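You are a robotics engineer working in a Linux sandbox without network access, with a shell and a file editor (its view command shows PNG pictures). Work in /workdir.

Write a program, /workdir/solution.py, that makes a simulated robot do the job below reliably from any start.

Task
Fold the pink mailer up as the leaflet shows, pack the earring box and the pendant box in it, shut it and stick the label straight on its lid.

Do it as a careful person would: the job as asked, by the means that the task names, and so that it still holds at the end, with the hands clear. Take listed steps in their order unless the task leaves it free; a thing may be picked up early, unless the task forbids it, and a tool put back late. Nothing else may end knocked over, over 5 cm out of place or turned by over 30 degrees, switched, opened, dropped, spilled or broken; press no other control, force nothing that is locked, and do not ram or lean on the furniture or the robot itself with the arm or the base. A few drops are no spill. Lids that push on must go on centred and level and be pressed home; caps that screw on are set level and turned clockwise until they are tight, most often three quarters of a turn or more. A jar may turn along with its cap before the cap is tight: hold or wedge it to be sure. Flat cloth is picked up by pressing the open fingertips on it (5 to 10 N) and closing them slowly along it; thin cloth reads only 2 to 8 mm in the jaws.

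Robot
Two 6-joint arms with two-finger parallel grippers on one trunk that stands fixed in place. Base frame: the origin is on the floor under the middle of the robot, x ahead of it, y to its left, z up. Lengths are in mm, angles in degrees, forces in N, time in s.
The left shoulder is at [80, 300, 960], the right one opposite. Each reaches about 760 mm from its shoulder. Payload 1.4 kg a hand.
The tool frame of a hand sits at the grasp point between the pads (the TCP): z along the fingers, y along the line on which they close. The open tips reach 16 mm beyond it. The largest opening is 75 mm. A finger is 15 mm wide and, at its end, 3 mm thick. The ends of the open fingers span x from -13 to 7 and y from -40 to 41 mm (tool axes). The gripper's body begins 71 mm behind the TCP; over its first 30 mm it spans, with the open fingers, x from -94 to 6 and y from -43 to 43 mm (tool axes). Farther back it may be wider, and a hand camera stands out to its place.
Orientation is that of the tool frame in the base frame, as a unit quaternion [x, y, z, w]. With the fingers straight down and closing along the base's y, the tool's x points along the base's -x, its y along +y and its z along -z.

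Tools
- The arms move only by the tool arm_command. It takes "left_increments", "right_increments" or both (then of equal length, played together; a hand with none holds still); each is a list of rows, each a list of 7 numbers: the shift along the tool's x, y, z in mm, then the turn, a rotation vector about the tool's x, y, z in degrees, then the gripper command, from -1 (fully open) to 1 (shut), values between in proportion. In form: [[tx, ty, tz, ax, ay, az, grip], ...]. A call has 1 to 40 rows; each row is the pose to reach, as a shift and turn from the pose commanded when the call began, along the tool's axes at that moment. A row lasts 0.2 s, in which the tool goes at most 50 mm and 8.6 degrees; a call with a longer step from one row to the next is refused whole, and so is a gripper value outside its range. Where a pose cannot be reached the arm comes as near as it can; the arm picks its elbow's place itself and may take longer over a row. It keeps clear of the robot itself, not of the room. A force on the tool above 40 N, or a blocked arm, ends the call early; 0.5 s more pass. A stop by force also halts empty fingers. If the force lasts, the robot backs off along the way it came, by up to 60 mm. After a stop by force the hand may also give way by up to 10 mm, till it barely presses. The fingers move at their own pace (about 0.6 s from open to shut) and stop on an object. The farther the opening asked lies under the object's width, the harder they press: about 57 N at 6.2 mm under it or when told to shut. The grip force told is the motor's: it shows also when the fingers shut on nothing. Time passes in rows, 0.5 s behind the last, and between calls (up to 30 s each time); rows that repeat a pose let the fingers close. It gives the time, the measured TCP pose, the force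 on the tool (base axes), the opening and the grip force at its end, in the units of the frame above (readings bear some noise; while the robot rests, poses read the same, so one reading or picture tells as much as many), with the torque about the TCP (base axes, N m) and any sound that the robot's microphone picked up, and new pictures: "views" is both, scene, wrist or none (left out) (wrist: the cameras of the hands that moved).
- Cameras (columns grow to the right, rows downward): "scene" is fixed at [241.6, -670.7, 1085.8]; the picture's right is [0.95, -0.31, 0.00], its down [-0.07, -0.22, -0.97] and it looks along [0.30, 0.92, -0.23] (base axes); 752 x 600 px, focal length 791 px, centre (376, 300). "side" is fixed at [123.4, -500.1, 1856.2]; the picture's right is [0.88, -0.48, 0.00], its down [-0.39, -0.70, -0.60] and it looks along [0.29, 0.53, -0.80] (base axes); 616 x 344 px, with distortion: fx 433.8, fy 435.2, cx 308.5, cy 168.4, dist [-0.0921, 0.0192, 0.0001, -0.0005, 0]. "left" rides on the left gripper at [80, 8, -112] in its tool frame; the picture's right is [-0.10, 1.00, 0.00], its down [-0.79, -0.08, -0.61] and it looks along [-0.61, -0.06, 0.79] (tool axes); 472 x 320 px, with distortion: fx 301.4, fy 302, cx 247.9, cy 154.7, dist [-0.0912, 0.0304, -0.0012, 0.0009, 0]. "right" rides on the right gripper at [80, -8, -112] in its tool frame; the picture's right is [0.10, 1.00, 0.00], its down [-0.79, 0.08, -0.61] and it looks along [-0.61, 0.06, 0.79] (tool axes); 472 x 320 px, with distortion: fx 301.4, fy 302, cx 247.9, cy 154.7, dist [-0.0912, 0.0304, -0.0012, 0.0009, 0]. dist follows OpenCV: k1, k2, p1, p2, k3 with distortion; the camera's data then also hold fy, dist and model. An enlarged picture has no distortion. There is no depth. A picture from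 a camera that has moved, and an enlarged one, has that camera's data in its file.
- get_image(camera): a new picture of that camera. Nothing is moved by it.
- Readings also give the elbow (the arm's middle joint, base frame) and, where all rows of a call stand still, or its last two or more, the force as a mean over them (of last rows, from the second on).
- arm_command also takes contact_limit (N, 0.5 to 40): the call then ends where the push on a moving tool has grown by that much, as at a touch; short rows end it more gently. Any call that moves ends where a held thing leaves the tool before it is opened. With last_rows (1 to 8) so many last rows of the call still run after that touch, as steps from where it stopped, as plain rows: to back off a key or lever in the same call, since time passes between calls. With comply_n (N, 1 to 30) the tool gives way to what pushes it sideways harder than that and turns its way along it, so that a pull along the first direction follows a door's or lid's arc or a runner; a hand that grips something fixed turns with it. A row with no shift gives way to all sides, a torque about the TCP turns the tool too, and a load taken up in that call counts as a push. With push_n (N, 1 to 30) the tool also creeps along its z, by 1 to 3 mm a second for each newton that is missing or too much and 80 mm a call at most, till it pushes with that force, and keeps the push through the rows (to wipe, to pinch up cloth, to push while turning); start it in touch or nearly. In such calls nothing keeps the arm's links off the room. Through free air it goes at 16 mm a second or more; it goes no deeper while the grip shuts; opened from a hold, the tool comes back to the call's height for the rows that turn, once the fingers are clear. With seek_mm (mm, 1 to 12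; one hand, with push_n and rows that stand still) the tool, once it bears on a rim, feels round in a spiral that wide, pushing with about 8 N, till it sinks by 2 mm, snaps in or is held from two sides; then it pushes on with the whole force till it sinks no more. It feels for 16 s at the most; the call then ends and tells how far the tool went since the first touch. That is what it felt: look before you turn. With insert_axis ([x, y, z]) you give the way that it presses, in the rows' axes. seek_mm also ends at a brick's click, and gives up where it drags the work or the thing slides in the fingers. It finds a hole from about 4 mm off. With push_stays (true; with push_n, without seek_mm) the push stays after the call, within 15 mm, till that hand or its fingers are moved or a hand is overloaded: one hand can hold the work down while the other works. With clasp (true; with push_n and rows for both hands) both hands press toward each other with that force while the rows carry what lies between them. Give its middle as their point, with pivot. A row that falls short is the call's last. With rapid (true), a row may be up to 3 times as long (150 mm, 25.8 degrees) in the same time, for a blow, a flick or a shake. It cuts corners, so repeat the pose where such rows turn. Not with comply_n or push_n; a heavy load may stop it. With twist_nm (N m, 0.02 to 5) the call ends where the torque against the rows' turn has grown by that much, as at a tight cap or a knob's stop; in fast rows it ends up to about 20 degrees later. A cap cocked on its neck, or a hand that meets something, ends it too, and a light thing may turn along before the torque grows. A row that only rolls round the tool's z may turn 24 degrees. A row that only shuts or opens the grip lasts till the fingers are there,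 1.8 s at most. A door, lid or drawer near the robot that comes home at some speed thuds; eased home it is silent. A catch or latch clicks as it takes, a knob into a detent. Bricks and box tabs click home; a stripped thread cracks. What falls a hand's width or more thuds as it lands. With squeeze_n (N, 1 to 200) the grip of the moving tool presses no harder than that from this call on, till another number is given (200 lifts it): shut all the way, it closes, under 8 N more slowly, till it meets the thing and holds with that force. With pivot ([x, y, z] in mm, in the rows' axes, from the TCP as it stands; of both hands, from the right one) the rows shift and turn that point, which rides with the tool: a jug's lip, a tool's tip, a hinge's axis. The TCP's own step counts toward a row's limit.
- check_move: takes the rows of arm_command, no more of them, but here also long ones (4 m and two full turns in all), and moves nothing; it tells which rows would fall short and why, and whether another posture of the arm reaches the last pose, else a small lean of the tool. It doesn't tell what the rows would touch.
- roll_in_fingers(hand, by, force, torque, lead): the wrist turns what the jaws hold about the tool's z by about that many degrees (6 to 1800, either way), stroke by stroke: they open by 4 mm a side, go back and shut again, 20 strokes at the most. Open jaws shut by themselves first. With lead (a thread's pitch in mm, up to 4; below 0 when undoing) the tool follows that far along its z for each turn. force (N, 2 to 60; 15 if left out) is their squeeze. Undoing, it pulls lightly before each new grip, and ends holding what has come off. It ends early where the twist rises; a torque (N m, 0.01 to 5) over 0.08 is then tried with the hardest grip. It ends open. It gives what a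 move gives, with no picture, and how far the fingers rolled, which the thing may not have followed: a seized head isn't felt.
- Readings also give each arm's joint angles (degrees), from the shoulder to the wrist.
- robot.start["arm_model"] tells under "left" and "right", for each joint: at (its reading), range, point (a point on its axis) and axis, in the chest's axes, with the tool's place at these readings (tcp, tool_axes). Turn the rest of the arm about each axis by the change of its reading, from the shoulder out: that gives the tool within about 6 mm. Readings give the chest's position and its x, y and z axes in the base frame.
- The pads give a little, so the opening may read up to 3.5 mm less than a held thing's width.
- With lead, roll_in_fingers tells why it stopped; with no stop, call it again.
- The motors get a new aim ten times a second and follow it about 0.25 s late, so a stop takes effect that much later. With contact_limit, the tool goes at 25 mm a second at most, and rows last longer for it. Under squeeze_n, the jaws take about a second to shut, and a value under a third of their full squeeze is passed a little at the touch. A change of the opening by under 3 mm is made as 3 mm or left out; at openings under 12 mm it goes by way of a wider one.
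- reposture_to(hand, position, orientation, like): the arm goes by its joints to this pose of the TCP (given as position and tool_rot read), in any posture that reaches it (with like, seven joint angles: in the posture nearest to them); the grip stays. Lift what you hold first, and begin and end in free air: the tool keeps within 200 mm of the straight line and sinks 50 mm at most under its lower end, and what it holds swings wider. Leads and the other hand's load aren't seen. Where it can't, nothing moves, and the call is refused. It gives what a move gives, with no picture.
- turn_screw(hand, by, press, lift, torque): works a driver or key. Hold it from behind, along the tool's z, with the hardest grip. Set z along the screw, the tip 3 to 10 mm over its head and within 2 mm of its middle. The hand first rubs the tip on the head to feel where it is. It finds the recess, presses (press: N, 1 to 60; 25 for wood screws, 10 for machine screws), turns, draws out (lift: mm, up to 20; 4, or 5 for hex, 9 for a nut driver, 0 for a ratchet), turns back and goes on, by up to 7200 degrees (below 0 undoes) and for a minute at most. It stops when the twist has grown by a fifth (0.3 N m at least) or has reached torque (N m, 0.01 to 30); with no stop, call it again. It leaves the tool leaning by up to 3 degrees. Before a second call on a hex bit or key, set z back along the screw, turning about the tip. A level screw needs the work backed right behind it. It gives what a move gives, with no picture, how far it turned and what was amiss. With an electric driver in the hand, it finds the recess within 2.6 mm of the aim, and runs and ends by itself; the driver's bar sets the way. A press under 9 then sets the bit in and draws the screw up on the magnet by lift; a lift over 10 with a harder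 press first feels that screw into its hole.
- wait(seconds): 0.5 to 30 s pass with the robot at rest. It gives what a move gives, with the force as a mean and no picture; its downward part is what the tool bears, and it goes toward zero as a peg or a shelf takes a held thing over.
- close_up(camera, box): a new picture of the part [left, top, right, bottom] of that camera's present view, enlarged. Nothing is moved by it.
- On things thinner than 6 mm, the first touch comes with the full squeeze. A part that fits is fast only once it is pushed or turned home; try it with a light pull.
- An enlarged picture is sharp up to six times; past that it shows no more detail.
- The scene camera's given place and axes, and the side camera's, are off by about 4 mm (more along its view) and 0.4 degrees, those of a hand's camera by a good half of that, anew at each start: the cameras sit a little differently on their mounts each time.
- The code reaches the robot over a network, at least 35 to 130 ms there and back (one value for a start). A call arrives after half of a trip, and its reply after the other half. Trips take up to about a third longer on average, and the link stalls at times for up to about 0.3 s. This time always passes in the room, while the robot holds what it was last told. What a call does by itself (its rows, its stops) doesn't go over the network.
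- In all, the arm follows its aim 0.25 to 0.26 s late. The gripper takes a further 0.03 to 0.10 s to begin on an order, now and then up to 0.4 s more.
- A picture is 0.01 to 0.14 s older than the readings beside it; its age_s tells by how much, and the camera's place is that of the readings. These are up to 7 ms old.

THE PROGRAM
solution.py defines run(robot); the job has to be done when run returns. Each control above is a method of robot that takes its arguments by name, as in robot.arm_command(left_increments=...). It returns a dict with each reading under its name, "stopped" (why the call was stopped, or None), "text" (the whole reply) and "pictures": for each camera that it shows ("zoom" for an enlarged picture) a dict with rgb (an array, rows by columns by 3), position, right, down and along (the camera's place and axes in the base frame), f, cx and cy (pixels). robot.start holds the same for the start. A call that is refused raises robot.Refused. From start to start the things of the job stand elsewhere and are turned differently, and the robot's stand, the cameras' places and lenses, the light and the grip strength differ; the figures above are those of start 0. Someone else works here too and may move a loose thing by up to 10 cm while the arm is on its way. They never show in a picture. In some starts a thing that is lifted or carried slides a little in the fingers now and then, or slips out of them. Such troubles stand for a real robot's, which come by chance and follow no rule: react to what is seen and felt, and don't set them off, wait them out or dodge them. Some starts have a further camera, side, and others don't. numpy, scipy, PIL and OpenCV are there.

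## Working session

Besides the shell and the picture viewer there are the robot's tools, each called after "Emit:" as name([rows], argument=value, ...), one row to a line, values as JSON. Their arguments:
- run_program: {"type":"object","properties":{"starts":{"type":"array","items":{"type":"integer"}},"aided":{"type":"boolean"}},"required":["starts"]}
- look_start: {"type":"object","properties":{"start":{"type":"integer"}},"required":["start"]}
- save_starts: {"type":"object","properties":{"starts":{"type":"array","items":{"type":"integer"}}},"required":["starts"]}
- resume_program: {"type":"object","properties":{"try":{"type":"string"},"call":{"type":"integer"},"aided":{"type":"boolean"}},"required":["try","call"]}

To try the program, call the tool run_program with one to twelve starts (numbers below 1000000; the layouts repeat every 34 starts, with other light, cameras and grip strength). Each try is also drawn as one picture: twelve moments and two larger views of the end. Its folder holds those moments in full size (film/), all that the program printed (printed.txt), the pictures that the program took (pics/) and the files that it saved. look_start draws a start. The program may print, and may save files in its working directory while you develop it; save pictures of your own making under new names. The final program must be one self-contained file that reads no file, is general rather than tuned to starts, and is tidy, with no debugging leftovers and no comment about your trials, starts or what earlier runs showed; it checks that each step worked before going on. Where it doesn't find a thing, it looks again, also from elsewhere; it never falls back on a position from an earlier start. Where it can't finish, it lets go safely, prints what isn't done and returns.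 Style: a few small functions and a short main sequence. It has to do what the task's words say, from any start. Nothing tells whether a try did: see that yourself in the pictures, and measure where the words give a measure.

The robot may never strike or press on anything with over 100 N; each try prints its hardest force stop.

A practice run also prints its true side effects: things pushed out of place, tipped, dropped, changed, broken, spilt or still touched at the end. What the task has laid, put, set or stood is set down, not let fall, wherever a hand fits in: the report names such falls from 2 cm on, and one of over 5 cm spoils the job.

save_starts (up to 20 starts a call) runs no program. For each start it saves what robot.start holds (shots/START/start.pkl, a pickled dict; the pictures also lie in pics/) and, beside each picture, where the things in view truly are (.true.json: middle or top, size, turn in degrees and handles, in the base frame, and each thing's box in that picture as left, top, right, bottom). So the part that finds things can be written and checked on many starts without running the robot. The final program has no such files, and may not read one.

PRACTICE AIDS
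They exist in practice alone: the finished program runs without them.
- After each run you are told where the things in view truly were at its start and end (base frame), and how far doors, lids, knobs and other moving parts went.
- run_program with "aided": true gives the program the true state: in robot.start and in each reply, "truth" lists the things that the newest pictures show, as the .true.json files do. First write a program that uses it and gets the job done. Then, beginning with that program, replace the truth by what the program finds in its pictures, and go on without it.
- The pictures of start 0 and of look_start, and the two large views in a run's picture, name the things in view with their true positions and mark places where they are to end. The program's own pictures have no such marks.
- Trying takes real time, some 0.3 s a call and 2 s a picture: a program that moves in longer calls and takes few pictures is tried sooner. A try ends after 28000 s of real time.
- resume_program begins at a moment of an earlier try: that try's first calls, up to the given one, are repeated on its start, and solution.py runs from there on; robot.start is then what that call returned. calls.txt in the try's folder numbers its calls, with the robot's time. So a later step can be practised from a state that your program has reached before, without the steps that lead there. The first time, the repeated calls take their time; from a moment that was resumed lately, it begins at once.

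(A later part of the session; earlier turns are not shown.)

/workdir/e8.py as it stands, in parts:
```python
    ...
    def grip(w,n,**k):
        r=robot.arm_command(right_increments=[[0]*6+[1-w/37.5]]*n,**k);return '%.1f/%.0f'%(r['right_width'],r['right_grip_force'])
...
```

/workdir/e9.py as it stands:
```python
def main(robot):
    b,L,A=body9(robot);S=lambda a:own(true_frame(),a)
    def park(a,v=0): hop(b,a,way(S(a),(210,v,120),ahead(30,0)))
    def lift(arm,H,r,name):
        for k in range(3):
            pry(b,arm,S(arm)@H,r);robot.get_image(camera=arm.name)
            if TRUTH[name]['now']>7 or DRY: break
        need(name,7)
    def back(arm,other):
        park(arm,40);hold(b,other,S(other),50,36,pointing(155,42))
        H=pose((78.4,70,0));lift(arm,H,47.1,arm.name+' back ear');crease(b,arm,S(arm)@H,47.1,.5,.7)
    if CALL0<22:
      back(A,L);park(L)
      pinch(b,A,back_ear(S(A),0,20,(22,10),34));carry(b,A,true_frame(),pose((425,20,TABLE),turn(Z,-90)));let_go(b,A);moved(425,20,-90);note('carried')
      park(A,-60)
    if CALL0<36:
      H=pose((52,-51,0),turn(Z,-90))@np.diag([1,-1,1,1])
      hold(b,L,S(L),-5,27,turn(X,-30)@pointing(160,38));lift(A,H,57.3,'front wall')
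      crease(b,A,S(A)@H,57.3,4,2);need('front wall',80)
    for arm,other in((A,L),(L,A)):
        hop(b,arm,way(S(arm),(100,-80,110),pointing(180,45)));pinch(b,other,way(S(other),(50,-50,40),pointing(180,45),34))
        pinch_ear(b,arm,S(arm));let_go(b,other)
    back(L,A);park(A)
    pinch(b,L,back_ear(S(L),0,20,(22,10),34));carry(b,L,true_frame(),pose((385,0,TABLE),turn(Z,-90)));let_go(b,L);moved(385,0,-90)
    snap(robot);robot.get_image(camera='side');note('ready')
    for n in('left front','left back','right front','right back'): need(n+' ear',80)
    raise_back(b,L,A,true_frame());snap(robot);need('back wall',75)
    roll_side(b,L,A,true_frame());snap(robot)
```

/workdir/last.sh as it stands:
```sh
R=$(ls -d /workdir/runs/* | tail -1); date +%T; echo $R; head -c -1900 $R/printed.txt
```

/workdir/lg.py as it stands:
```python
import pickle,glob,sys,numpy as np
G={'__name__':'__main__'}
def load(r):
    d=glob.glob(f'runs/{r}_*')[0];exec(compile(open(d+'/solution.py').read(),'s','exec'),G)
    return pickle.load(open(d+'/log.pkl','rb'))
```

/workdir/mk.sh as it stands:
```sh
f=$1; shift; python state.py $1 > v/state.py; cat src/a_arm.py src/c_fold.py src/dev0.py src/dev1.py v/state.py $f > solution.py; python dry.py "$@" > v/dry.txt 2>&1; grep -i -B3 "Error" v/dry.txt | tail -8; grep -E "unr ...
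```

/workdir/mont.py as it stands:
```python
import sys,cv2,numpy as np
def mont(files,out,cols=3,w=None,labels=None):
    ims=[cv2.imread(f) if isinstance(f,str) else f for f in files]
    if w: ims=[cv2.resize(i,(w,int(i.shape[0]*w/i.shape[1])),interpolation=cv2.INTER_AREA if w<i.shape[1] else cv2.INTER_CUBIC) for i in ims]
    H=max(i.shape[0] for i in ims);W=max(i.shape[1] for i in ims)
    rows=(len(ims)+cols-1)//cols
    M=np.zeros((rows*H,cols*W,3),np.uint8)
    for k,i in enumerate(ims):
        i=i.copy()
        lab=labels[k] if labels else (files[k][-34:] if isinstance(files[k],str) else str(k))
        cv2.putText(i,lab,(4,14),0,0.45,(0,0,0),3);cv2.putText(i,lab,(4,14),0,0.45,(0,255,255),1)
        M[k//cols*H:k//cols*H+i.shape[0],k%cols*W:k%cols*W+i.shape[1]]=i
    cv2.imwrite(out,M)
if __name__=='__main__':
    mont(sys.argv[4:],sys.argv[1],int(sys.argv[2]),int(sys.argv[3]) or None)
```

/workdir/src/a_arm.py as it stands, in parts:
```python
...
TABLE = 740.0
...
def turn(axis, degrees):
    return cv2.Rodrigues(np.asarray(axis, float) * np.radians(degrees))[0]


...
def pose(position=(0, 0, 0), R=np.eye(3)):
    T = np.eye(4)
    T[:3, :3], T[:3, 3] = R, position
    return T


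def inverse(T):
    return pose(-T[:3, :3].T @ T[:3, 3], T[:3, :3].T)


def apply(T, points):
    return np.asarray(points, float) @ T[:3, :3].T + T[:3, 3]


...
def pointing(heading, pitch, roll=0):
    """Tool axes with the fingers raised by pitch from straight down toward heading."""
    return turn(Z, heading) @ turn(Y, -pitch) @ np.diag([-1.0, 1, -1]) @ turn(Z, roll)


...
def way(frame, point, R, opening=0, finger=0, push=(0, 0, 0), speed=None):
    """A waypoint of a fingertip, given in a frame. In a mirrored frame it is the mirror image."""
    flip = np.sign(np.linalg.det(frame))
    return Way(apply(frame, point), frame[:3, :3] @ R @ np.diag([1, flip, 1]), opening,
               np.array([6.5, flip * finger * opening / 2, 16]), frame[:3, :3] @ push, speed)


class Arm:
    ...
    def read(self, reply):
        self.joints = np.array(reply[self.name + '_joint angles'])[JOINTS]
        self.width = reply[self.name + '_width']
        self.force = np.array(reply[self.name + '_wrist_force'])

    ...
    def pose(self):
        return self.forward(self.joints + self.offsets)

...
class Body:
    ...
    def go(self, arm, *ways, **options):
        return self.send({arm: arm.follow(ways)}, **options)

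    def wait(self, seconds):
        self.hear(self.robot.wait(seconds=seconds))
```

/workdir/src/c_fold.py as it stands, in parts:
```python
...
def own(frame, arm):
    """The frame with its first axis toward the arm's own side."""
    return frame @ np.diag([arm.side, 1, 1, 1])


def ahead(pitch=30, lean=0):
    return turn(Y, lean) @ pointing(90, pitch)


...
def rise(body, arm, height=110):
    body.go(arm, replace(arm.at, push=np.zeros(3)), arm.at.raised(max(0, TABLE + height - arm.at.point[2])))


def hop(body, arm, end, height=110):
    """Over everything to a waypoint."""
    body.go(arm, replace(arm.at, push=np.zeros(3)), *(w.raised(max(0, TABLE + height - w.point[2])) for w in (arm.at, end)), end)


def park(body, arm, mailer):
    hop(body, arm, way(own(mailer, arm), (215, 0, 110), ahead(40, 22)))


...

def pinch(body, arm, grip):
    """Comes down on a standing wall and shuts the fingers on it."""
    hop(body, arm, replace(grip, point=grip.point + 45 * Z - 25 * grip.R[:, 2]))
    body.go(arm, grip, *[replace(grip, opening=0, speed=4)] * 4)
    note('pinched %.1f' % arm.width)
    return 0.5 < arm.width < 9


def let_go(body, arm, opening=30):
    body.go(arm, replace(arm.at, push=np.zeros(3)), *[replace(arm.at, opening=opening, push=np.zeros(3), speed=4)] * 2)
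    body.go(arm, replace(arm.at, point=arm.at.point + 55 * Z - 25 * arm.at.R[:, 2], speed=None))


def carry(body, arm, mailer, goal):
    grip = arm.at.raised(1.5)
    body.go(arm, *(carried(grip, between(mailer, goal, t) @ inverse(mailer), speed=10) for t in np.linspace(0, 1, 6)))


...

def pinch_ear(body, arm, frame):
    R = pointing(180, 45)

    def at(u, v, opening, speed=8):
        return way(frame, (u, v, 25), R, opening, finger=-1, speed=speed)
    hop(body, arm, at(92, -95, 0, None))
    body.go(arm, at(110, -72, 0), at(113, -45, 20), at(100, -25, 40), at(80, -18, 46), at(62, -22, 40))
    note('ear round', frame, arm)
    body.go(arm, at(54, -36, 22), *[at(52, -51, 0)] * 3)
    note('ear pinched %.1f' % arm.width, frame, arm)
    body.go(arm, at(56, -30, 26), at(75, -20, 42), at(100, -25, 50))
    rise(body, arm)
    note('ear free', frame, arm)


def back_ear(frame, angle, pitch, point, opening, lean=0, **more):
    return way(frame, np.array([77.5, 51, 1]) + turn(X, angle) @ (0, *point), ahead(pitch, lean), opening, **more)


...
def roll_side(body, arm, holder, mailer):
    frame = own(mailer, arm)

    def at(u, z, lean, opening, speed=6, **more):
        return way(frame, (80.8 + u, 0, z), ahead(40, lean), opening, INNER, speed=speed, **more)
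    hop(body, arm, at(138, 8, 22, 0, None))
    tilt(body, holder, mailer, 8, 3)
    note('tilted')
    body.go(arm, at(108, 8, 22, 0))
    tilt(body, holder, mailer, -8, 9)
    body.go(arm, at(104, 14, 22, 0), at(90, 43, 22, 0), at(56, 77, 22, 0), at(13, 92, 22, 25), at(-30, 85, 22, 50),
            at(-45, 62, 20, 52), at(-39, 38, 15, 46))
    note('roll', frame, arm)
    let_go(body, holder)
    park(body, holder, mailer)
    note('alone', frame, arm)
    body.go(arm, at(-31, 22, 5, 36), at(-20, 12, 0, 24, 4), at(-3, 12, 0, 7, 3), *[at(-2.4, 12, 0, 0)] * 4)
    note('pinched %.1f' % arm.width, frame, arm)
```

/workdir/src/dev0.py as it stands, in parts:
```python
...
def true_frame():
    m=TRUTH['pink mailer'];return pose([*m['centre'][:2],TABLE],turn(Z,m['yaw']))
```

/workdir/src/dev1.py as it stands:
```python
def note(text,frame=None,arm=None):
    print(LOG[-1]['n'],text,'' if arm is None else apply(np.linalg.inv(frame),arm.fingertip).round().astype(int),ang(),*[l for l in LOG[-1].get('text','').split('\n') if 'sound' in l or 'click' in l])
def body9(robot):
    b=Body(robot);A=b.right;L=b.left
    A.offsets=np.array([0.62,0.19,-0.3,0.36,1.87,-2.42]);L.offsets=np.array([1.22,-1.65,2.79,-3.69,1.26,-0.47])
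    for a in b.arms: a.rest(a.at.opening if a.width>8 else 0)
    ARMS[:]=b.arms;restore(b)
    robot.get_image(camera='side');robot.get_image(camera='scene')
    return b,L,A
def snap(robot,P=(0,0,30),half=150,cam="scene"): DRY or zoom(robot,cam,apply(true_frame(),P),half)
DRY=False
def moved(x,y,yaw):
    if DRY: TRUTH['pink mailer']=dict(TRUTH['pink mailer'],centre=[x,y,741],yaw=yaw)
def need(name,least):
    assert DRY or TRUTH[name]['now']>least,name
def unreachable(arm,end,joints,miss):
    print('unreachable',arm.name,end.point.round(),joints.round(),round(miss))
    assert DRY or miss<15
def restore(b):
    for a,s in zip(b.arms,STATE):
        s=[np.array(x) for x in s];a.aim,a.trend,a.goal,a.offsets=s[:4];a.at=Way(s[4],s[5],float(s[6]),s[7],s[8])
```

```bash
cd /workdir && cat lay.py | head -20; python - <<'E'
from lg import *
L=load('044')
print([(l['n'],l['right_width'],l['right_grip_force']) for l in L if l['n']>106 and 'right_width' in l])
import json
def things(s):
    T={}
    for f in glob.glob(f'shots/{s}/pics/*.true.json'):
        for t in json.load(open(f))['things']: T[t['name']]=t
    return T
T=things(9)
for n in('pendant box','earring box','label'): print(T[n])
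for s in range(34):
    T=things(s);m=T['pink mailer'];a=np.radians(m['yaw']);R=np.array([[np.cos(a),np.sin(a)],[-np.sin(a),np.cos(a)]]);o=f"{s} M{m['centre'][0]:.0f},{m['centre'][1]:.0f},{m['yaw']:.0f}"
    for n in('pendant box','earring box','label'):
        if n not in T: o+=' | none';continue
        c=np.array(T[n]['centre']);d=c[:2]-(60,300 if n!='label' else -300)
        o+=f" | {c[0]:.0f},{c[1]:.0f}{'^' if 749.5<c[2]<760 else ''} y{T[n]['yaw']:.0f} r{np.hypot(*d):.0f}"
    print(o)
E
```

```text
import json,glob,numpy as np,cv2
half=[(0,-108),(100,-107),(125.5,-92),(125.5,-52),(201.5,-46),(201.5,46),(125.5,52),(125.5,92),(100,107),(72.5,110),(122.6,154.5),(122.6,187.5),(73,204),(68.8,243),(49,263),(0,263)]
out=np.array(half+[(-a,b) for a,b in half[::-1]])
def things(s):
    T={}
    for f in glob.glob(f'shots/{s}/pics/*.true.json'):
        for t in json.load(open(f))['things']: T[t['name']]=t
    return T
if __name__=='__main__':
  tiles=[];names=set()
  for s in range(34):
    T=things(s);names|=set(T)
    im=np.full((200,270,3),255,np.uint8);k=0.22
    P=lambda p:np.int32(np.round(np.c_[135-np.atleast_2d(p)[:,1]*k,195-np.atleast_2d(p)[:,0]*k]))
    def R(y): y=np.radians(y);return np.array([[np.cos(y),np.sin(y)],[-np.sin(y),np.cos(y)]])
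    m=T['pink mailer'];cv2.fillPoly(im,[P(out@R(m['yaw'])+m['centre'][:2])],(190,170,250))
    for n,t in T.items():
        if 'mailer' in n or 'size' not in t: continue
        c=np.array([[-1,-1],[1,-1],[1,1],[-1,1]])*np.array(t['size'][:2])/2
        cv2.fillPoly(im,[P(c@R(t['yaw'])+t['centre'][:2])],(0,0,255) if n=='label' else (200,0,120) if 'box' in n else (0,0,0))
[(107, 45.5, 0.0), (108, 5.4, 53.2), (109, 30.2, 0.4), (110, 30.4, 0.3), (111, 5.6, 46.6)]
{'name': 'pendant box', 'centre': [369.0, 354.0, 749.0], 'size': [48.0, 75.0, 18.0], 'yaw': 118.0, 'tilt': 0, 'foot_top_z': [740.0, 758.0], 'box': [356, 19, 413, 88]}
{'name': 'earring box', 'centre': [448.0, 272.0, 749.0], 'size': [50.0, 50.0, 18.0], 'yaw': 8.0, 'tilt': 0, 'foot_top_z': [740.0, 758.0], 'box': [302, 90, 339, 131]}
{'name': 'label', 'centre': [578.0, -217.0, 802.0], 'size': [60.0, 80.0, 0.0], 'yaw': -81.0, 'tilt': 0, 'foot_top_z': [802.0, 803.0], 'box': [28, 197, 76, 229]}
0 M469,100,-128 | 551,358 y-48 r494 | 446,298 y168 r386 | 582,-185 y-103 r535
1 M444,-70,-95 | 626,81 y-97 r607 | 663,160 y-19 r619 | 622,-351 y-125 r564
2 M392,-14,-72 | 578,147^ y-121 r540 | 458,164 y-29 r421 | 527,-309 y-105 r467
3 M428,-49,23 | 652,167 y-1 r607 | 516,227 y13 r462 | 373,-309 y-104 r313
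4 M448,54,-114 | 632,194 y-37 r582 | 450,297 y-178 r390 | 626,-235 y-111 r570
5 M402,154,-75 | 456,399 y-119 r408 | 607,253^ y-101 r549 | 558,-187 y-103 r511
6 M308,-19,-110 | 540,191 y14 r492 | 438,205 y-85 r390 | 444,-318 y-65 r384
7 M464,-86,37 | 685,240 y-10 r628 | 398,223 y-177 r347 | 545,-273 y-64 r486
8 M508,132,-155 | 368,385 y-69 r320 | 479,405 y82 r432 | 323,-62 y-106 r355
9 M398,17,-76 | 369,354 y118 r314 | 448,272 y8 r389 | 578,-217 y-81 r525
10 M488,-50,144 | 584,174 y-149 r539 | 450,231 y81 r396 | 454,-340 y-111 r396
11 M320,170,-108 | 524,206^ y105 r473 | 328,339^ y101 r271 | 464,-223 y-109 r411
12 M510,-37,47 | 620,282 y-176 r560 | 449,307 y57 r389 | 596,-252 y-85 r538
13 M394,-25,-111 | 605,249 y-171 r547 | 460,312 y126 r400 | 367,-281 y-91 r308
14 M488,-34,-51 | 479,231 y94 r425 | 376,245 y154 r321 | 584,-318 y-128 r524
15 M452,169,-106 | 411,347^ y61 r354 | 316,375 y5 r267 | 505,-232 y-98 r450
16 M325,-59,-91 | 484,196 y-83 r437 | 264,232 y-43 r215 | 462,-241 y-122 r406
17 M463,-6,-114 | 655,124 y138 r620 | 377,197 y133 r333 | 552,-367 y-62 r497
18 M473,115,-93 | 635,308 y-42 r575 | 376,347 y-171 r319 | 506,-230 y-72 r451
19 M355,-110,-64 | 552,91^ y-145 r535 | 425,213 y-21 r375 | 557,-379 y-116 r503
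20 M470,-91,-108 | 641,80 y-117 r621 | 510,180 y92 r466 | 522,-400 y-92 r473
21 M347,28,-65 | 308,329 y-29 r250 | 546,319 y11 r486 | 499,-162 y-113 r460
22 M457,38,-114 | 689,155 y10 r645 | 399,332 y50 r341 | 646,-229 y-114 r590
23 M297,-32,-77 | 493,202 y30 r444 | 383,261 y-177 r325 | 532,-274 y-51 r473
24 M486,-43,42 | 409,251 y-147 r352 | 556,199 y174 r506 | 465,-301 y-50 r405
25 M483,71,-99 | 603,193^ y-32 r553 | 491,302^ y-65 r431 | 470,-285 y-112 r410
26 M485,-81,-76 | 616,203 y-37 r564 | 471,241 y-131 r415 | 456,-356 y-87 r400
27 M403,132,-57 | 631,223^ y-27 r576 | 505,365 y-135 r450 | 577,-230 y-109 r522
28 M392,-101,-83 | 550,187 y33 r503 | 623,63 y89 r611 | 464,-368 y-80 r410
29 M480,143,-84 | 628,347 y-169 r570 | 500,354^ y-122 r443 | 713,-234 y-120 r656
30 M523,-67,62 | 408,213 y-4 r359 | 315,206 y134 r272 | 315,-288 y-97 r255
31 M380,211,-128 | 601,287 y117 r541 | 524,407 y10 r476 | 553,-107 y-121 r529
32 M452,23,-75 | 513,278 y46 r454 | 407,331 y74 r348 | 621,-153 y-105 r580
33 M355,-1,-83 | 242,188 y52 r214 | 501,211 y154 r450 | 467,-319 y-57 r407
```

View /workdir/v/lay.png

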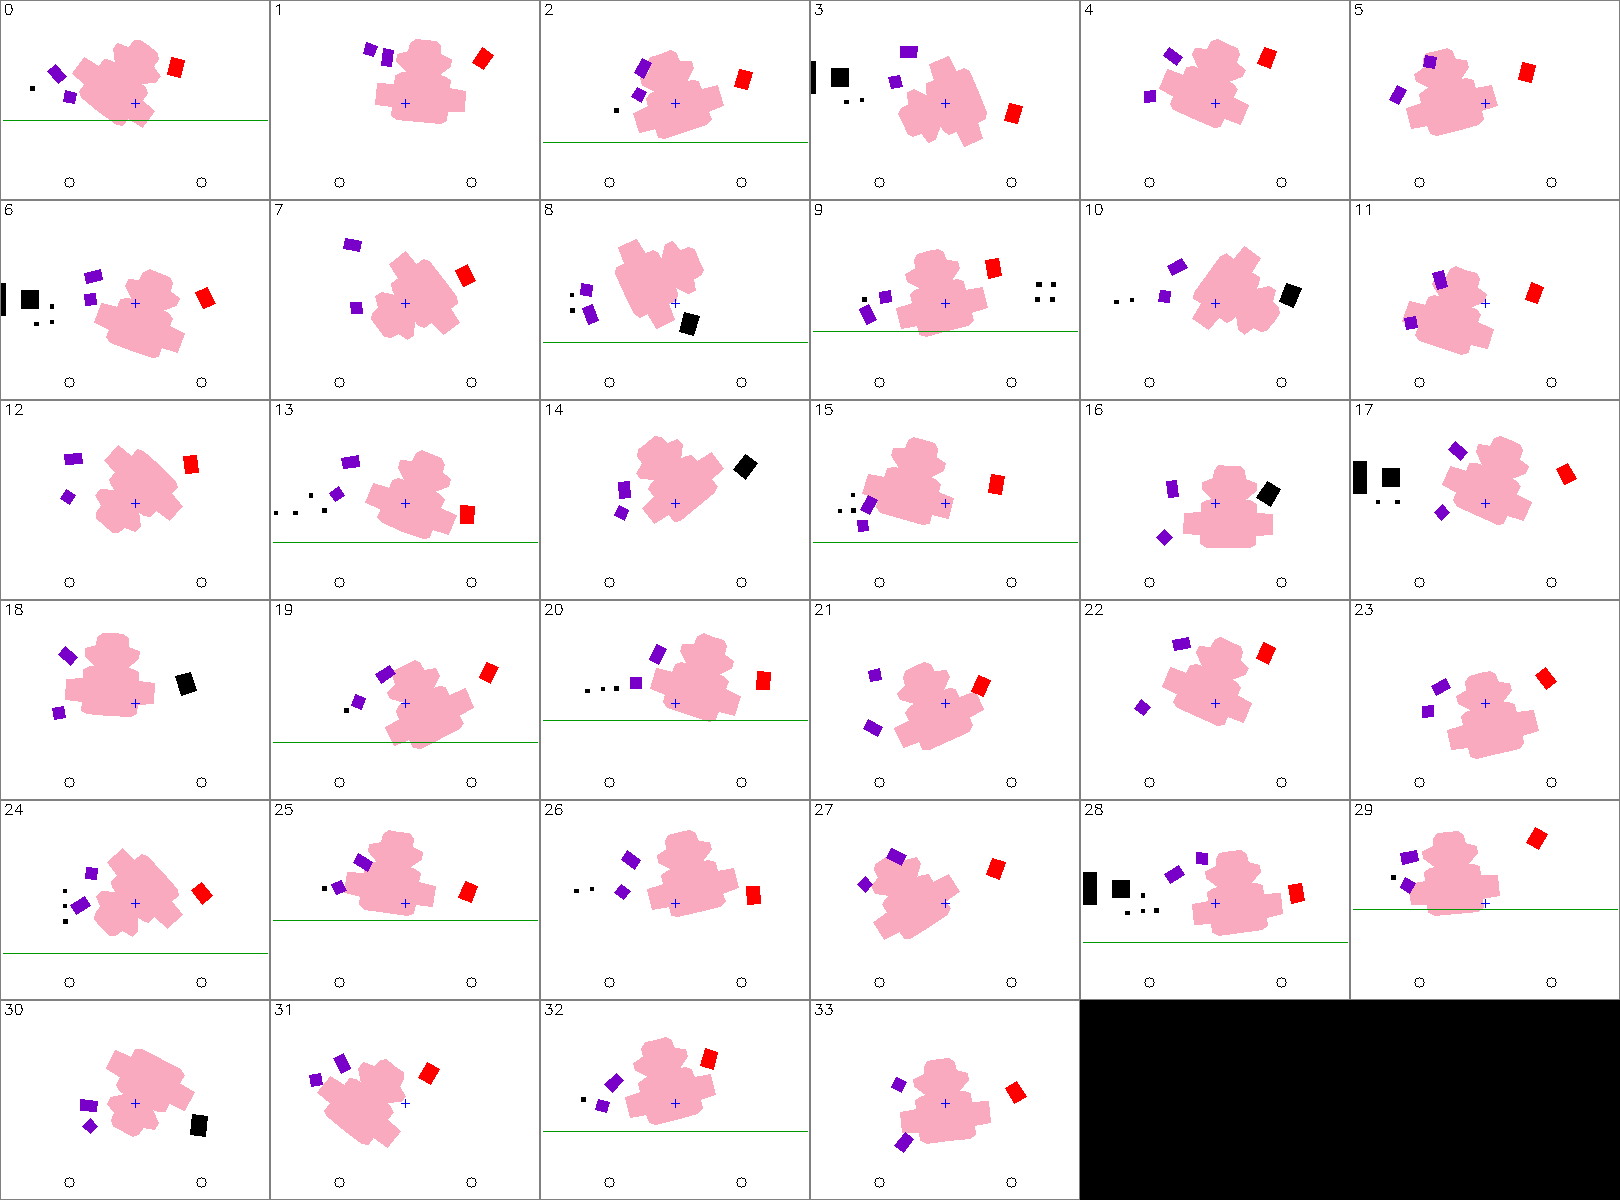

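```bash
cd /workdir && python - <<'E'
s=open('src/c_fold.py').read()
i=s.index("def pinch_ear");j=s.index("def back_ear")
s=s[:i]+'''def pinch_fold(body, arm, hinge, start, height):
    """Leads a flap round its upright hinge with one finger and pinches it flat. It turns from the first axis to the second."""
    def at(x, y, opening, speed=8):
        return way(hinge, (x, y, 0), pointing(180, 47), opening, finger=-1, speed=speed)
    hop(body, arm, at(*start, 0, None), height)
    body.go(arm, at(32, -21, 0), at(35, 6, 20), at(22, 26, 40), at(2, 33, 46), at(-16, 29, 40))
    note('round', hinge, arm)
    body.go(arm, at(-24, 15, 22), *[at(-26, 0, 0)] * 3)
    note('flat %.1f' % arm.width, hinge, arm)
    body.go(arm, at(-22, 21, 26), at(-3, 31, 42), at(22, 26, 50))
    rise(body, arm, height)
    note('free', hinge, arm)


'''+s[j:]
i=s.index("    body.go(arm, at(-31, 22")
s=s[:i]+'''    body.go(arm, at(-33, 22, 5, 40), at(-24, 12, 0, 30, 4), at(-24, 12, 0, 30), at(-3, 14, 0, 7, 3), *[at(-2.4, 14, 0, 0)] * 4)
    note('pinched %.1f' % arm.width, frame, arm)
    body.go(arm, *[at(-2.4, 14, 0, 0)] * 3, at(-2.4, 8, 0, 0, 1, push=-6 * Z), squeeze_n=2)
    note('seated %.1f' % arm.width, frame, arm)
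    body.go(arm, *[at(-2.4, 8, 0, 0)] * 3, squeeze_n=200)


def lid_frame(mailer, angle=0):
    """The lid's hinge, with the third axis along the lid and the second out of its outer face."""
    return mailer @ pose((0, 51, 0.75), turn(X, -8)) @ pose((0, 0, 58.4), turn(X, angle))


def tuck_frame(mailer, lid, angle):
    return lid_frame(mailer, lid) @ pose((0, 0, 99.6), turn(X, angle))


def fold_wing(body, arm, holder, mailer):
    hinge = lid_frame(own(mailer, arm)) @ pose((72.5, 0, 62)) @ np.diag([1, -1, 1, 1])
    hop(body, arm, way(hinge, (90, -25, 20), pointing(180, 47)), 150)
    pinch(body, holder, way(lid_frame(own(mailer, holder)), (35, 0, 85), pointing(180, 35), 50), 240)
    pinch_fold(body, arm, hinge, (70, -25), 110)
    let_go(body, holder, 50, 240)


def bend_tuck(body, arm, mailer):
    def at(lid, angle, opening=0, **more):
        return way(tuck_frame(own(mailer, arm), lid, angle), (10, 0, 28), pointing(180, 20), opening, **more)
    pinch(body, arm, at(0, 0, 50), 240)
    body.go(arm, *(replace(at(-a / 8, a, speed=4), push=-3 * Z) for a in range(15, 91, 15)))
    note('tuck bent')
    body.go(arm, at(0, 65), at(0, 42), *[at(0, 42, 30, speed=5)] * 2)
    body.go(arm, replace(arm.at, point=arm.at.point - 45 * arm.at.R[:, 2], speed=None))
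    note('tuck free')


def shut_lid(body, arm, brace, mailer):
    frame = own(mailer, arm)

    def on_tuck(lid, angle, speed=5):
        point = apply(tuck_frame(np.eye(4), lid, angle), (0, 3, 38))
        return way(frame, point, turn(X, max(0, lid) * 0.35) @ pointing(180, 30), speed=speed)

    def on_lid(angle, above, **more):
        return way(frame, apply(lid_frame(np.eye(4), angle), (0, above, 85)), turn(X, 10) @ pointing(180, 30), **more)
    hop(body, arm, on_tuck(0, 20, None), 225)
    body.go(arm, on_tuck(0, 45), on_tuck(4, 65), on_tuck(8, 85), on_tuck(14, 102), on_tuck(30, 104))
    note('tucked', frame, arm)
    R = turn(X, -25) @ pointing(180, 45)
    hop(body, brace, way(own(mailer, brace), (130, 85, 30), R))
    body.go(brace, way(own(mailer, brace), (0, 80, 20), R), way(own(mailer, brace), (0, 57, 15), R, speed=4))
    note('braced', frame, brace)
    for lid in (42, 54, 64, 72):
        body.go(arm, on_tuck(lid, 104))
        note('down', frame, arm)
    body.go(arm, replace(arm.at, point=apply(frame, (0, -60, 80))), replace(arm.at, point=apply(frame, (0, -55, 125))), on_lid(62, 12))
    note('off', frame, arm)
    body.go(arm, on_lid(72, 1, speed=4), on_lid(85, 1, speed=4, push=-2 * Z), on_lid(98, 1, speed=4, push=-6 * Z))
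    note('shut', frame, arm)
    body.wait(5)
    rise(body, arm)
    note('left', frame, arm)
'''
s=s.replace('''def pinch(body, arm, grip):''','''def pinch(body, arm, grip, height=110):''').replace("- 25 * grip.R[:, 2]))\n    body.go(arm, grip","- 25 * grip.R[:, 2]), height)\n    body.go(arm, grip")
s=s.replace("def let_go(body, arm, opening=30):","def let_go(body, arm, opening=30, height=90):").replace("point=arm.at.point + 55 * Z - 25 * arm.at.R[:, 2], speed=None))","point=arm.at.point + 45 * Z - 25 * arm.at.R[:, 2], speed=None))\n    rise(body, arm, height)")
s+='''

def box_grip(frame, height, opening, **more):
    return way(frame, (0, 4, height), ahead(33), opening, **more)


def move_box(body, arm, source, goal, height=95):
    hop(body, arm, box_grip(source, 35, 75))
    body.go(arm, box_grip(source, 8, 75), box_grip(source, 3, 75, speed=2.5), *[box_grip(source, 3, 0, speed=8)] * 3, squeeze_n=25)
    note('gripped %.1f' % arm.width, source, arm)
    hop(body, arm, box_grip(goal, 20, 0), height)
    body.go(arm, box_grip(goal, 4, 0, speed=2.5, push=-2 * Z), *[box_grip(goal, 4, arm.width + 9, speed=20)] * 4)
    note('set', goal, arm)
'''
open('src/c_fold.py','w').write(s)
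s=open('e9.py').read()
s=s.replace("pinch_ear(b,arm,S(arm))","pinch_fold(b,arm,S(arm)@pose((78.4,-51,25)),(14,-44),110)")
open('e9.py','w').write(s)
E
cat >> src/dev1.py <<'E'
def thing(n): t=TRUTH[n];return pose([*t['centre'][:2],TABLE],turn(Z,t['yaw']))
def facing(T,step,heading): return max((T@pose(R=turn(Z,a)) for a in range(0,360,step)),key=lambda F:F[:3,1]@turn(Z,heading)@X)
def inside(): print({n:apply(inverse(true_frame()),TRUTH[n+' box']['centre']).round() for n in('earring','pendant')})
E
cat > e11.py <<'E'
def main(robot):
    b,L,A=body9(robot);S=lambda a:own(true_frame(),a);M=true_frame
    roll_side(b,L,A,true_frame())
    roll_side(b,A,L,true_frame());let_go(b,A);park(b,A,true_frame());snap(robot);note('done')
    move_box(b,L,facing(thing('earring box'),90,0),M()@pose((10,4,0)))
    rise(b,L,32);R=ahead(33)
    b.go(L,way(M(),(-28,6,32),R),way(M(),(-28,6,9),R),way(M(),(12,6,9),R,speed=4),way(M(),(0,6,15),R));rise(b,L);robot.get_image(camera='left');note('pushed');inside()
    move_box(b,L,facing(thing('pendant box'),180,0),M()@pose((-20,4,0)));rise(b,L);robot.get_image(camera='left');inside()
    b.go(L,L.at,squeeze_n=200);park(b,L,M());note('packed')
    fold_wing(b,A,L,M());fold_wing(b,L,A,M());park(b,L,M());snap(robot,(0,0,90))
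    bend_tuck(b,A,M());snap(robot,(0,0,90))
    shut_lid(b,A,L,M());park(b,A,M());park(b,L,M());snap(robot);b.wait(10);note('end')
E
sh mk.sh e11.py 039:88
```

```text
unreachable right [459. -43. 980.] [ 25.  53.  35.  86.  55. -65.] 41
unreachable right [459. -43. 980.] [ 25.  53.  35.  86.  55. -65.] 41
unreachable right [459. -43. 980.] [ 25.  53.  35.  86.  55. -65.] 41
unreachable right [459. -43. 980.] [ 25.  53.  35.  86.  55. -65.] 41
unreachable right [463. -12. 993.] [ 33.  66.  35.  86.  69. -59.] 174
unreachable right [463. -12. 993.] [ 33.  66.  35.  86.  69. -59.] 174
unreachable right [459.  -4. 925.] [ 34.  66.  35.  86.  69. -58.] 108
unreachable right [459.  -4. 925.] [ 34.  66.  35.  86.  69. -58.] 108
unreachable right [459.  -4. 925.] [ 34.  66.  35.  86.  69. -58.] 108
unreachable right [459.  -4. 925.] [ 34.  66.  35.  86.  69. -58.] 108
unreachable right [459.  -4. 925.] [ 34.  66.  35.  86.  69. -58.] 108
TIGHT l:main495/roll_side/tilt platCmd 23
TIGHT r:main501/fold_wing/pinch_fold arms 20 armsCmd 14
TIGHT r:main501/fold_wing/pinch/hop joint 2
TIGHT l:main501/fold_wing/pinch_fold arms 20 armsCmd 16
TIGHT r:main501/fold_wing/let_go/rise joint 2
TIGHT r:main502/bend_tuck/pinch/hop joint 2
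TIGHT r:main502/bend_tuck/pinch joint 2
TIGHT r:main502/bend_tuck joint 2
```

```bash
cd /workdir && python - <<'E'
s=open('src/c_fold.py').read()
i=s.index("def pinch(");j=s.index("def carry(")
s=s[:i]+'''def short_of(grip, up, back):
    return replace(grip, point=grip.point + up * Z - back * grip.R[:, 2], push=np.zeros(3), speed=None)


def pinch(body, arm, grip, up=45, back=25):
    """Takes a standing wall between the fingers and shuts them on it."""
    hop(body, arm, short_of(grip, up, back))
    body.go(arm, grip, *[replace(grip, opening=0, speed=4)] * 4)
    note('pinched %.1f' % arm.width)
    return 0.5 < arm.width < 9


def let_go(body, arm, up=55, back=25):
    body.go(arm, replace(arm.at, push=np.zeros(3)), *[replace(arm.at, opening=32, push=np.zeros(3), speed=4)] * 2)
    body.go(arm, short_of(arm.at, up, back))


'''+s[j:]
s=s.replace("(35, 0, 85), pointing(180, 35), 50), 240)","(42, 0, 83), pointing(180, 53), 50), 5, 95)").replace("let_go(body, holder, 50, 240)","let_go(body, holder, 5, 95)")
s=s.replace("(10, 0, 28), pointing(180, 20), opening, **more)","(48, 0, 22), pointing(180, 75), opening, **more)").replace("at(0, 0, 50), 240)","at(0, 0, 50), 5, 70)")
s=s.replace('''    body.go(arm, at(0, 65), at(0, 42), *[at(0, 42, 30, speed=5)] * 2)
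    body.go(arm, replace(arm.at, point=arm.at.point - 45 * arm.at.R[:, 2], speed=None))
''','''    body.go(arm, at(0, 65), at(0, 42))
    let_go(body, arm, 0, 45)
''').replace("at(-a / 8, a, speed=4)","at(0, a, speed=4)")
s=s.replace("turn(X, max(0, lid) * 0.35) @ pointing(180, 30)","turn(X, 5 + lid * 0.3) @ pointing(180, 40)").replace("turn(X, 10) @ pointing(180, 30)","turn(X, 15) @ pointing(180, 40)")
open('src/c_fold.py','w').write(s)
E
sh mk.sh e11.py 039:88
```

```text
unreachable right [436. -43. 900.] [ 17.  38. 144. -86.  28. -86.] 12
TIGHT l:main498/roll_side/tilt platCmd 23
TIGHT l:main498/roll_side/let_go armsCmd 34
TIGHT r:main505/bend_tuck joint 2
```

```bash
cd /workdir && sed -i 's/pointing(180, 75)/pointing(180, 80)/; s/at(0, a, speed=4), push=-3 \* Z) for a in range(15, 91, 15)/at(-a \/ 10, a, speed=4), push=-3 * Z) for a in range(14, 85, 14)/' src/c_fold.py && sh mk.sh e11.py 039:88
```

```text
TIGHT l:main498/roll_side/tilt platCmd 23
TIGHT l:main498/roll_side/let_go armsCmd 34
```

Emit:
resume_program(try="039_start9", call=88, aided=true)

```text
start 9: the program crashed; ended at 385 s after 38 calls; force stops 0; side effects: order pendant is still touched; picture: runs/046_start9/film.png
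truly, at the start (base frame, mm): pink mailer middle [398.0, 17.0, 741.0], turned -76.0 degrees; earring box middle [448.0, 272.0, 749.0], turned 8.0 degrees; pink mailer inside top [402.0, 18.0, 742.0], turned -76.0 degrees; pendant box middle [369.0, 354.0, 749.0], turned 118.0 degrees; label middle [578.0, -217.0, 802.0], turned -81.0 degrees; black clay slug middle [435.0, -420.0, 747.0], turned -90.0 degrees; white clay slug middle [435.0, -485.0, 747.0], turned -90.0 degrees; pink mailer left inner wall middle [355.0, 183.0, 741.0], turned to -0.0 degrees (shut 90.0, open 0.0); pink mailer left front ear middle [297.0, 95.0, 741.0], turned to -0.0 degrees (shut 90.0, open 0.0); pink mailer left wall top middle [363.0, 154.0, 741.0], turned to -0.0 degrees (shut 90.0, open 0.0); pink mailer left outer wall middle [370.0, 124.0, 741.0], turned to -0.0 degrees (shut 90.0, open 0.0); purple clay slug middle [505.0, -425.0, 747.0], turned -90.0 degrees; pink clay slug middle [505.0, -490.0, 747.0], turned -90.0 degrees; pink mailer left back ear middle [449.0, 134.0, 741.0], turned to 0.0 degrees (shut 90.0, open 0.0); pink mailer front wall middle [321.0, -3.0, 741.0], turned to 0.0 degrees (shut 90.0, open 0.0); daisy clay bead middle [435.0, 370.0, 748.0], turned -90.0 degrees
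truly, at the end (base frame, mm): pink mailer middle [372.0, -222.0, 741.0], turned -86.0 degrees; earring box middle [390.0, -6.0, 749.0], turned 7.0 degrees; pink mailer inside top [376.0, -221.0, 742.0], turned -86.0 degrees; pendant box middle [392.0, 370.0, 749.0], turned 115.0 degrees; label middle [578.0, -217.0, 802.0], turned -81.0 degrees; pink mailer lid middle [437.0, -217.0, 848.0], turned to -1.3 degrees (shut 90.0, open 0.0); daisy clay bead middle [442.0, 375.0, 748.0], turned -102.0 degrees; brass spacer bead middle [435.0, 430.0, 744.0], turned -90.0 degrees; pink mailer tuck flap middle [449.0, -216.0, 923.0], turned to -0.0 degrees (shut 90.0, open 0.0); pink mailer back wall middle [426.0, -218.0, 770.0], turned to 82.6 degrees (shut 90.0, open 0.0); pink mailer left lid wing middle [431.0, -123.0, 849.0], turned to -0.1 degrees (shut 90.0, open 0.0); pink mailer right lid wing middle [445.0, -310.0, 849.0], turned to 0.0 degrees (shut 90.0, open 0.0); pink mailer left wall top middle [366.0, -143.0, 799.0], turned to 82.4 degrees (shut 90.0, open 0.0); pink mailer right wall top middle [378.0, -300.0, 799.0], turned to 82.5 degrees (shut 90.0, open 0.0); pen finial middle [425.0, 500.0, 747.0], turned -90.0 degrees; pink mailer left back ear middle [398.0, -141.0, 771.0], turned to 89.8 degrees (shut 90.0, open 0.0)
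truly, parts that move: pink mailer left inner wall turns from 90 (shut) to 0 (open) degrees: -0 at the start, -0 to 105.9 on the way, 96.8 at the end; pink mailer left front ear turns from 90 (shut) to 0 (open) degrees: -0 at the start, -0 to 90.8 on the way, 89.4 at the end; pink mailer left wall top turns from 90 (shut) to 0 (open) degrees: -0 at the start, -0 to 99.3 on the way, 82.4 at the end; pink mailer left outer wall turns from 90 (shut) to 0 (open) degrees: -0 at the start, -0.6 to 89.8 on the way, 89.6 at the end; pink mailer left back ear turns from 90 (shut) to 0 (open) degrees: 0 at the start, 0 to 91.7 on the way, 89.8 at the end; pink mailer front wall turns from 90 (shut) to 0 (open) degrees: 0 at the start, 0 to 88.9 on the way, 88.9 at the end; pink mailer right back ear turns from 90 (shut) to 0 (open) degrees: 92.1 at the start, 89.4 to 92.6 on the way, 89.7 at the end; pink mailer right outer wall turns from 90 (shut) to 0 (open) degrees: 0.1 at the start, -0.7 to 90.1 on the way, 89.5 at the end
oll [35  4 47] M388,-1,741,-86,0 F89 lFE90 rFE90 lBE89 rBE91 lO90 lT81 lI99 rO90 rT86 rI24
109 alone [36  5 46] M388,0,741,-85,0 F89 B83 rFE90 rBE90 lT82 lI97 rO89 rT88 rI24
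110 pinched 6.1 [72  6 19] M385,3,742,-84,1 F89 B83 rFE90 rBE90 lI97 rO90 rT68 rI112
111 seated 6.5 [73  4 12] M385,2,741,-85,0 F89 B83 rFE89 rBE89 lI97 rO90 rT84 rI96
116 done  M386,1,741,-85,0 lFE89 rFE89 rBE89 lO90 lT82 lI97 rO90 rT82 rI97
118 gripped 48.4 [-1  5  2] M386,1,741,-85,0 rFE89 rBE89 rO90 rT82 rI97
120 set [-2  1  2] M372,-148,741,-94,0 lFE89 lBE90 rBE90 lO90 lT82 lI97 rT82 rI97
SHORT 122 left  row 16 (row 16: the arm would meet the other arm; short by 7.0 mm and 1.0 degrees)
!! 122 left hand out of reach, approached as far as the arm can row 16 (row 16: the arm would meet the other arm; short by 7.0 mm and 1.0 degrees)
124 pushed  M372,-222,741,-86,0 B83 lFE89 lBE90 lO90 lT82 lI97 rT82
{'earring': array([-214.,   33.,    9.]), 'pendant': array([-575.,   37.,    9.])}
126 gripped 0.1 [-21  40  14] M372,-222,741,-86,0 B83 lBE90 lT82 rT82
unreachable left [ 379. -201.  835.] [ 63.  77.  38.  82. 120.  63.] 210
Traceback (most recent call last):
  File "solution.py", line 460, in run
    try: main(robot)
         ~~~~^^^^^^^
  File "solution.py", line 502, in main
    move_box(b,L,facing(thing('pendant box'),180,0),M()@pose((-20,4,0)));rise(b,L);robot.get_image(camera='left');inside()
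    ~~~~~~~~^^^^^^^^^^^^^^^^^^^^^^^^^^^^^^^^^^^^^^^^^^^^^^^^^^^^^^^^^^^^
  File "solution.py", line 431, in move_box
    hop(body, arm, box_grip(goal, 20, 0), height)
    ~~~^^^^^^^^^^^^^^^^^^^^^^^^^^^^^^^^^^^^^^^^^^
  File "solution.py", line 241, in hop
    body.go(arm, replace(arm.at, push=np.zeros(3)), *(w.raised(max(0, TABLE + height - w.point[2])) for w in (arm.at, end)), end)
    ~~~~~~~^^^^^^^^^^^^^^^^^^^^^^^^^^^^^^^^^^^^^^^^^^^^^^^^^^^^^^^^^^^^^^^^^^^^^^^^^^^^^^^^^^^^^^^^^^^^^^^^^^^^^^^^^^^^^^^^^^^^^^
  File "solution.py", line 213, in go
    return self.send({arm: arm.follow(ways)}, **options)
                           ~~~~~~~~~~^^^^^^
  File "solution.py", line 176, in follow
    unreachable(self, end, joints, miss)
    ~~~~~~~~~~~^^^^^^^^^^^^^^^^^^^^^^^^^
  File "solution.py", line 487, in unreachable
    assert DRY or miss<15
           ^^^^^^^^^^^^^^
AssertionError
```

```bash
cd /workdir && . ./last.sh; python mont.py v/a.jpg 2 560 $(ls $R/pics/*zoom.png | tail -4)
```

```text
08:26:45
/workdir/runs/046_start9
92 tilted  M384,0,751,-86,7 F89 B91 rFE91 rBE92 rO7
95 roll [38  2 42] M384,1,741,-86,0 B90 lFE91 rFE91 lBE92 rBE92 lO88 lT97 lI17
98 alone [38  3 42] M385,1,741,-86,0 F89 B86 lFE90 lBE89 lO88 lT99 lI14
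99 pinched 6.2 [72  3 18] M387,-5,742,-86,1 F89 B82 lFE90 lBE90 lO90 lT74 lI106
100 seated 6.5 [74  4 11] M388,-5,741,-85,0 F89 B82 lFE90 lBE90 lO90 lT81 lI100
103 tilted  M386,-2,751,-85,8 F89 B82 lFE89 lBE89 lO90 lT81 lI99
106 roll [35  4 47] M388,-1,741,-86,0 F89 lFE90 rFE90 lBE89 rBE91 lO90 lT81 lI99 rO90 rT86 rI24
109 alone [36  5 46] M388,0,741,-85,0 F89 B83 rFE90 rBE90 lT82 lI97 rO89 rT88 rI24
110 pinched 6.1 [72  6 19] M385,3,742,-84,1 F89 B83 rFE90 rBE90 lI97 rO90 rT68 rI112
111 seated 6.5 [73  4 12] M385,2,741,-85,0 F89 B83 rFE89 rBE89 lI97 rO90 rT84 rI96
116 done  M386,1,741,-85,0 lFE89 rFE89 rBE89 lO90 lT82 lI97 rO90 rT82 rI97
118 gripped 48.4 [-1  5  2] M386,1,741,-85,0 rFE89 rBE89 rO90 rT82 rI97
120 set [-2  1  2] M372,-148,741,-94,0 lFE89 lBE90 rBE90 lO90 lT82 lI97 rT82 rI97
SHORT 122 left  row 16 (row 1
```

View /workdir/v/a.jpg

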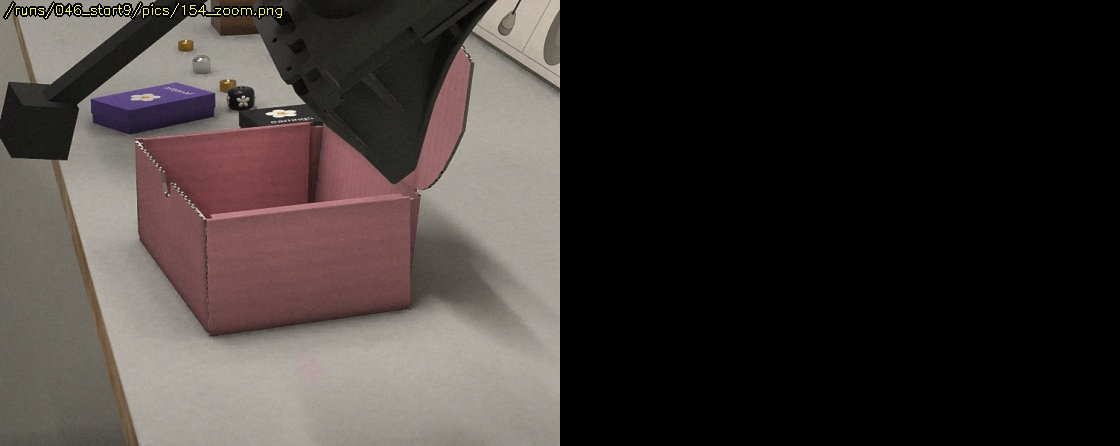

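```bash
cd /workdir && python - <<'E'
s=open('src/c_fold.py').read()
s=s.replace("    hop(body, arm, box_grip(goal, 20, 0), height)\n","    hop(body, arm, box_grip(goal @ pose((-190, -15, 0)), height, 0), height)\n    body.go(arm, box_grip(goal @ pose((0, -12, 0)), height, 0), box_grip(goal, 20, 0))\n")
s=s.replace("height=95):\n    hop(body, arm, box_grip(source","height=85):\n    hop(body, arm, box_grip(source")
s=s.replace("(215, 0, 110), ahead(40, 22)","(235, -15, 110), ahead(40, 22)")
open('src/c_fold.py','w').write(s)
s=open('e11.py').read().split('\n')
del s[2:4]
s='\n'.join(s).replace("note('pushed');inside()","note('pushed');inside();park(b,L,M())").replace("(10,4,0)","(10,2,0)").replace("(-20,4,0)","(-20,2,0)").replace("M=true_frame","M=true_frame;park(b,A,M())")
open('e11.py','w').write(s)
E
sh mk.sh e11.py 046:115
```

```text
(no output)
```

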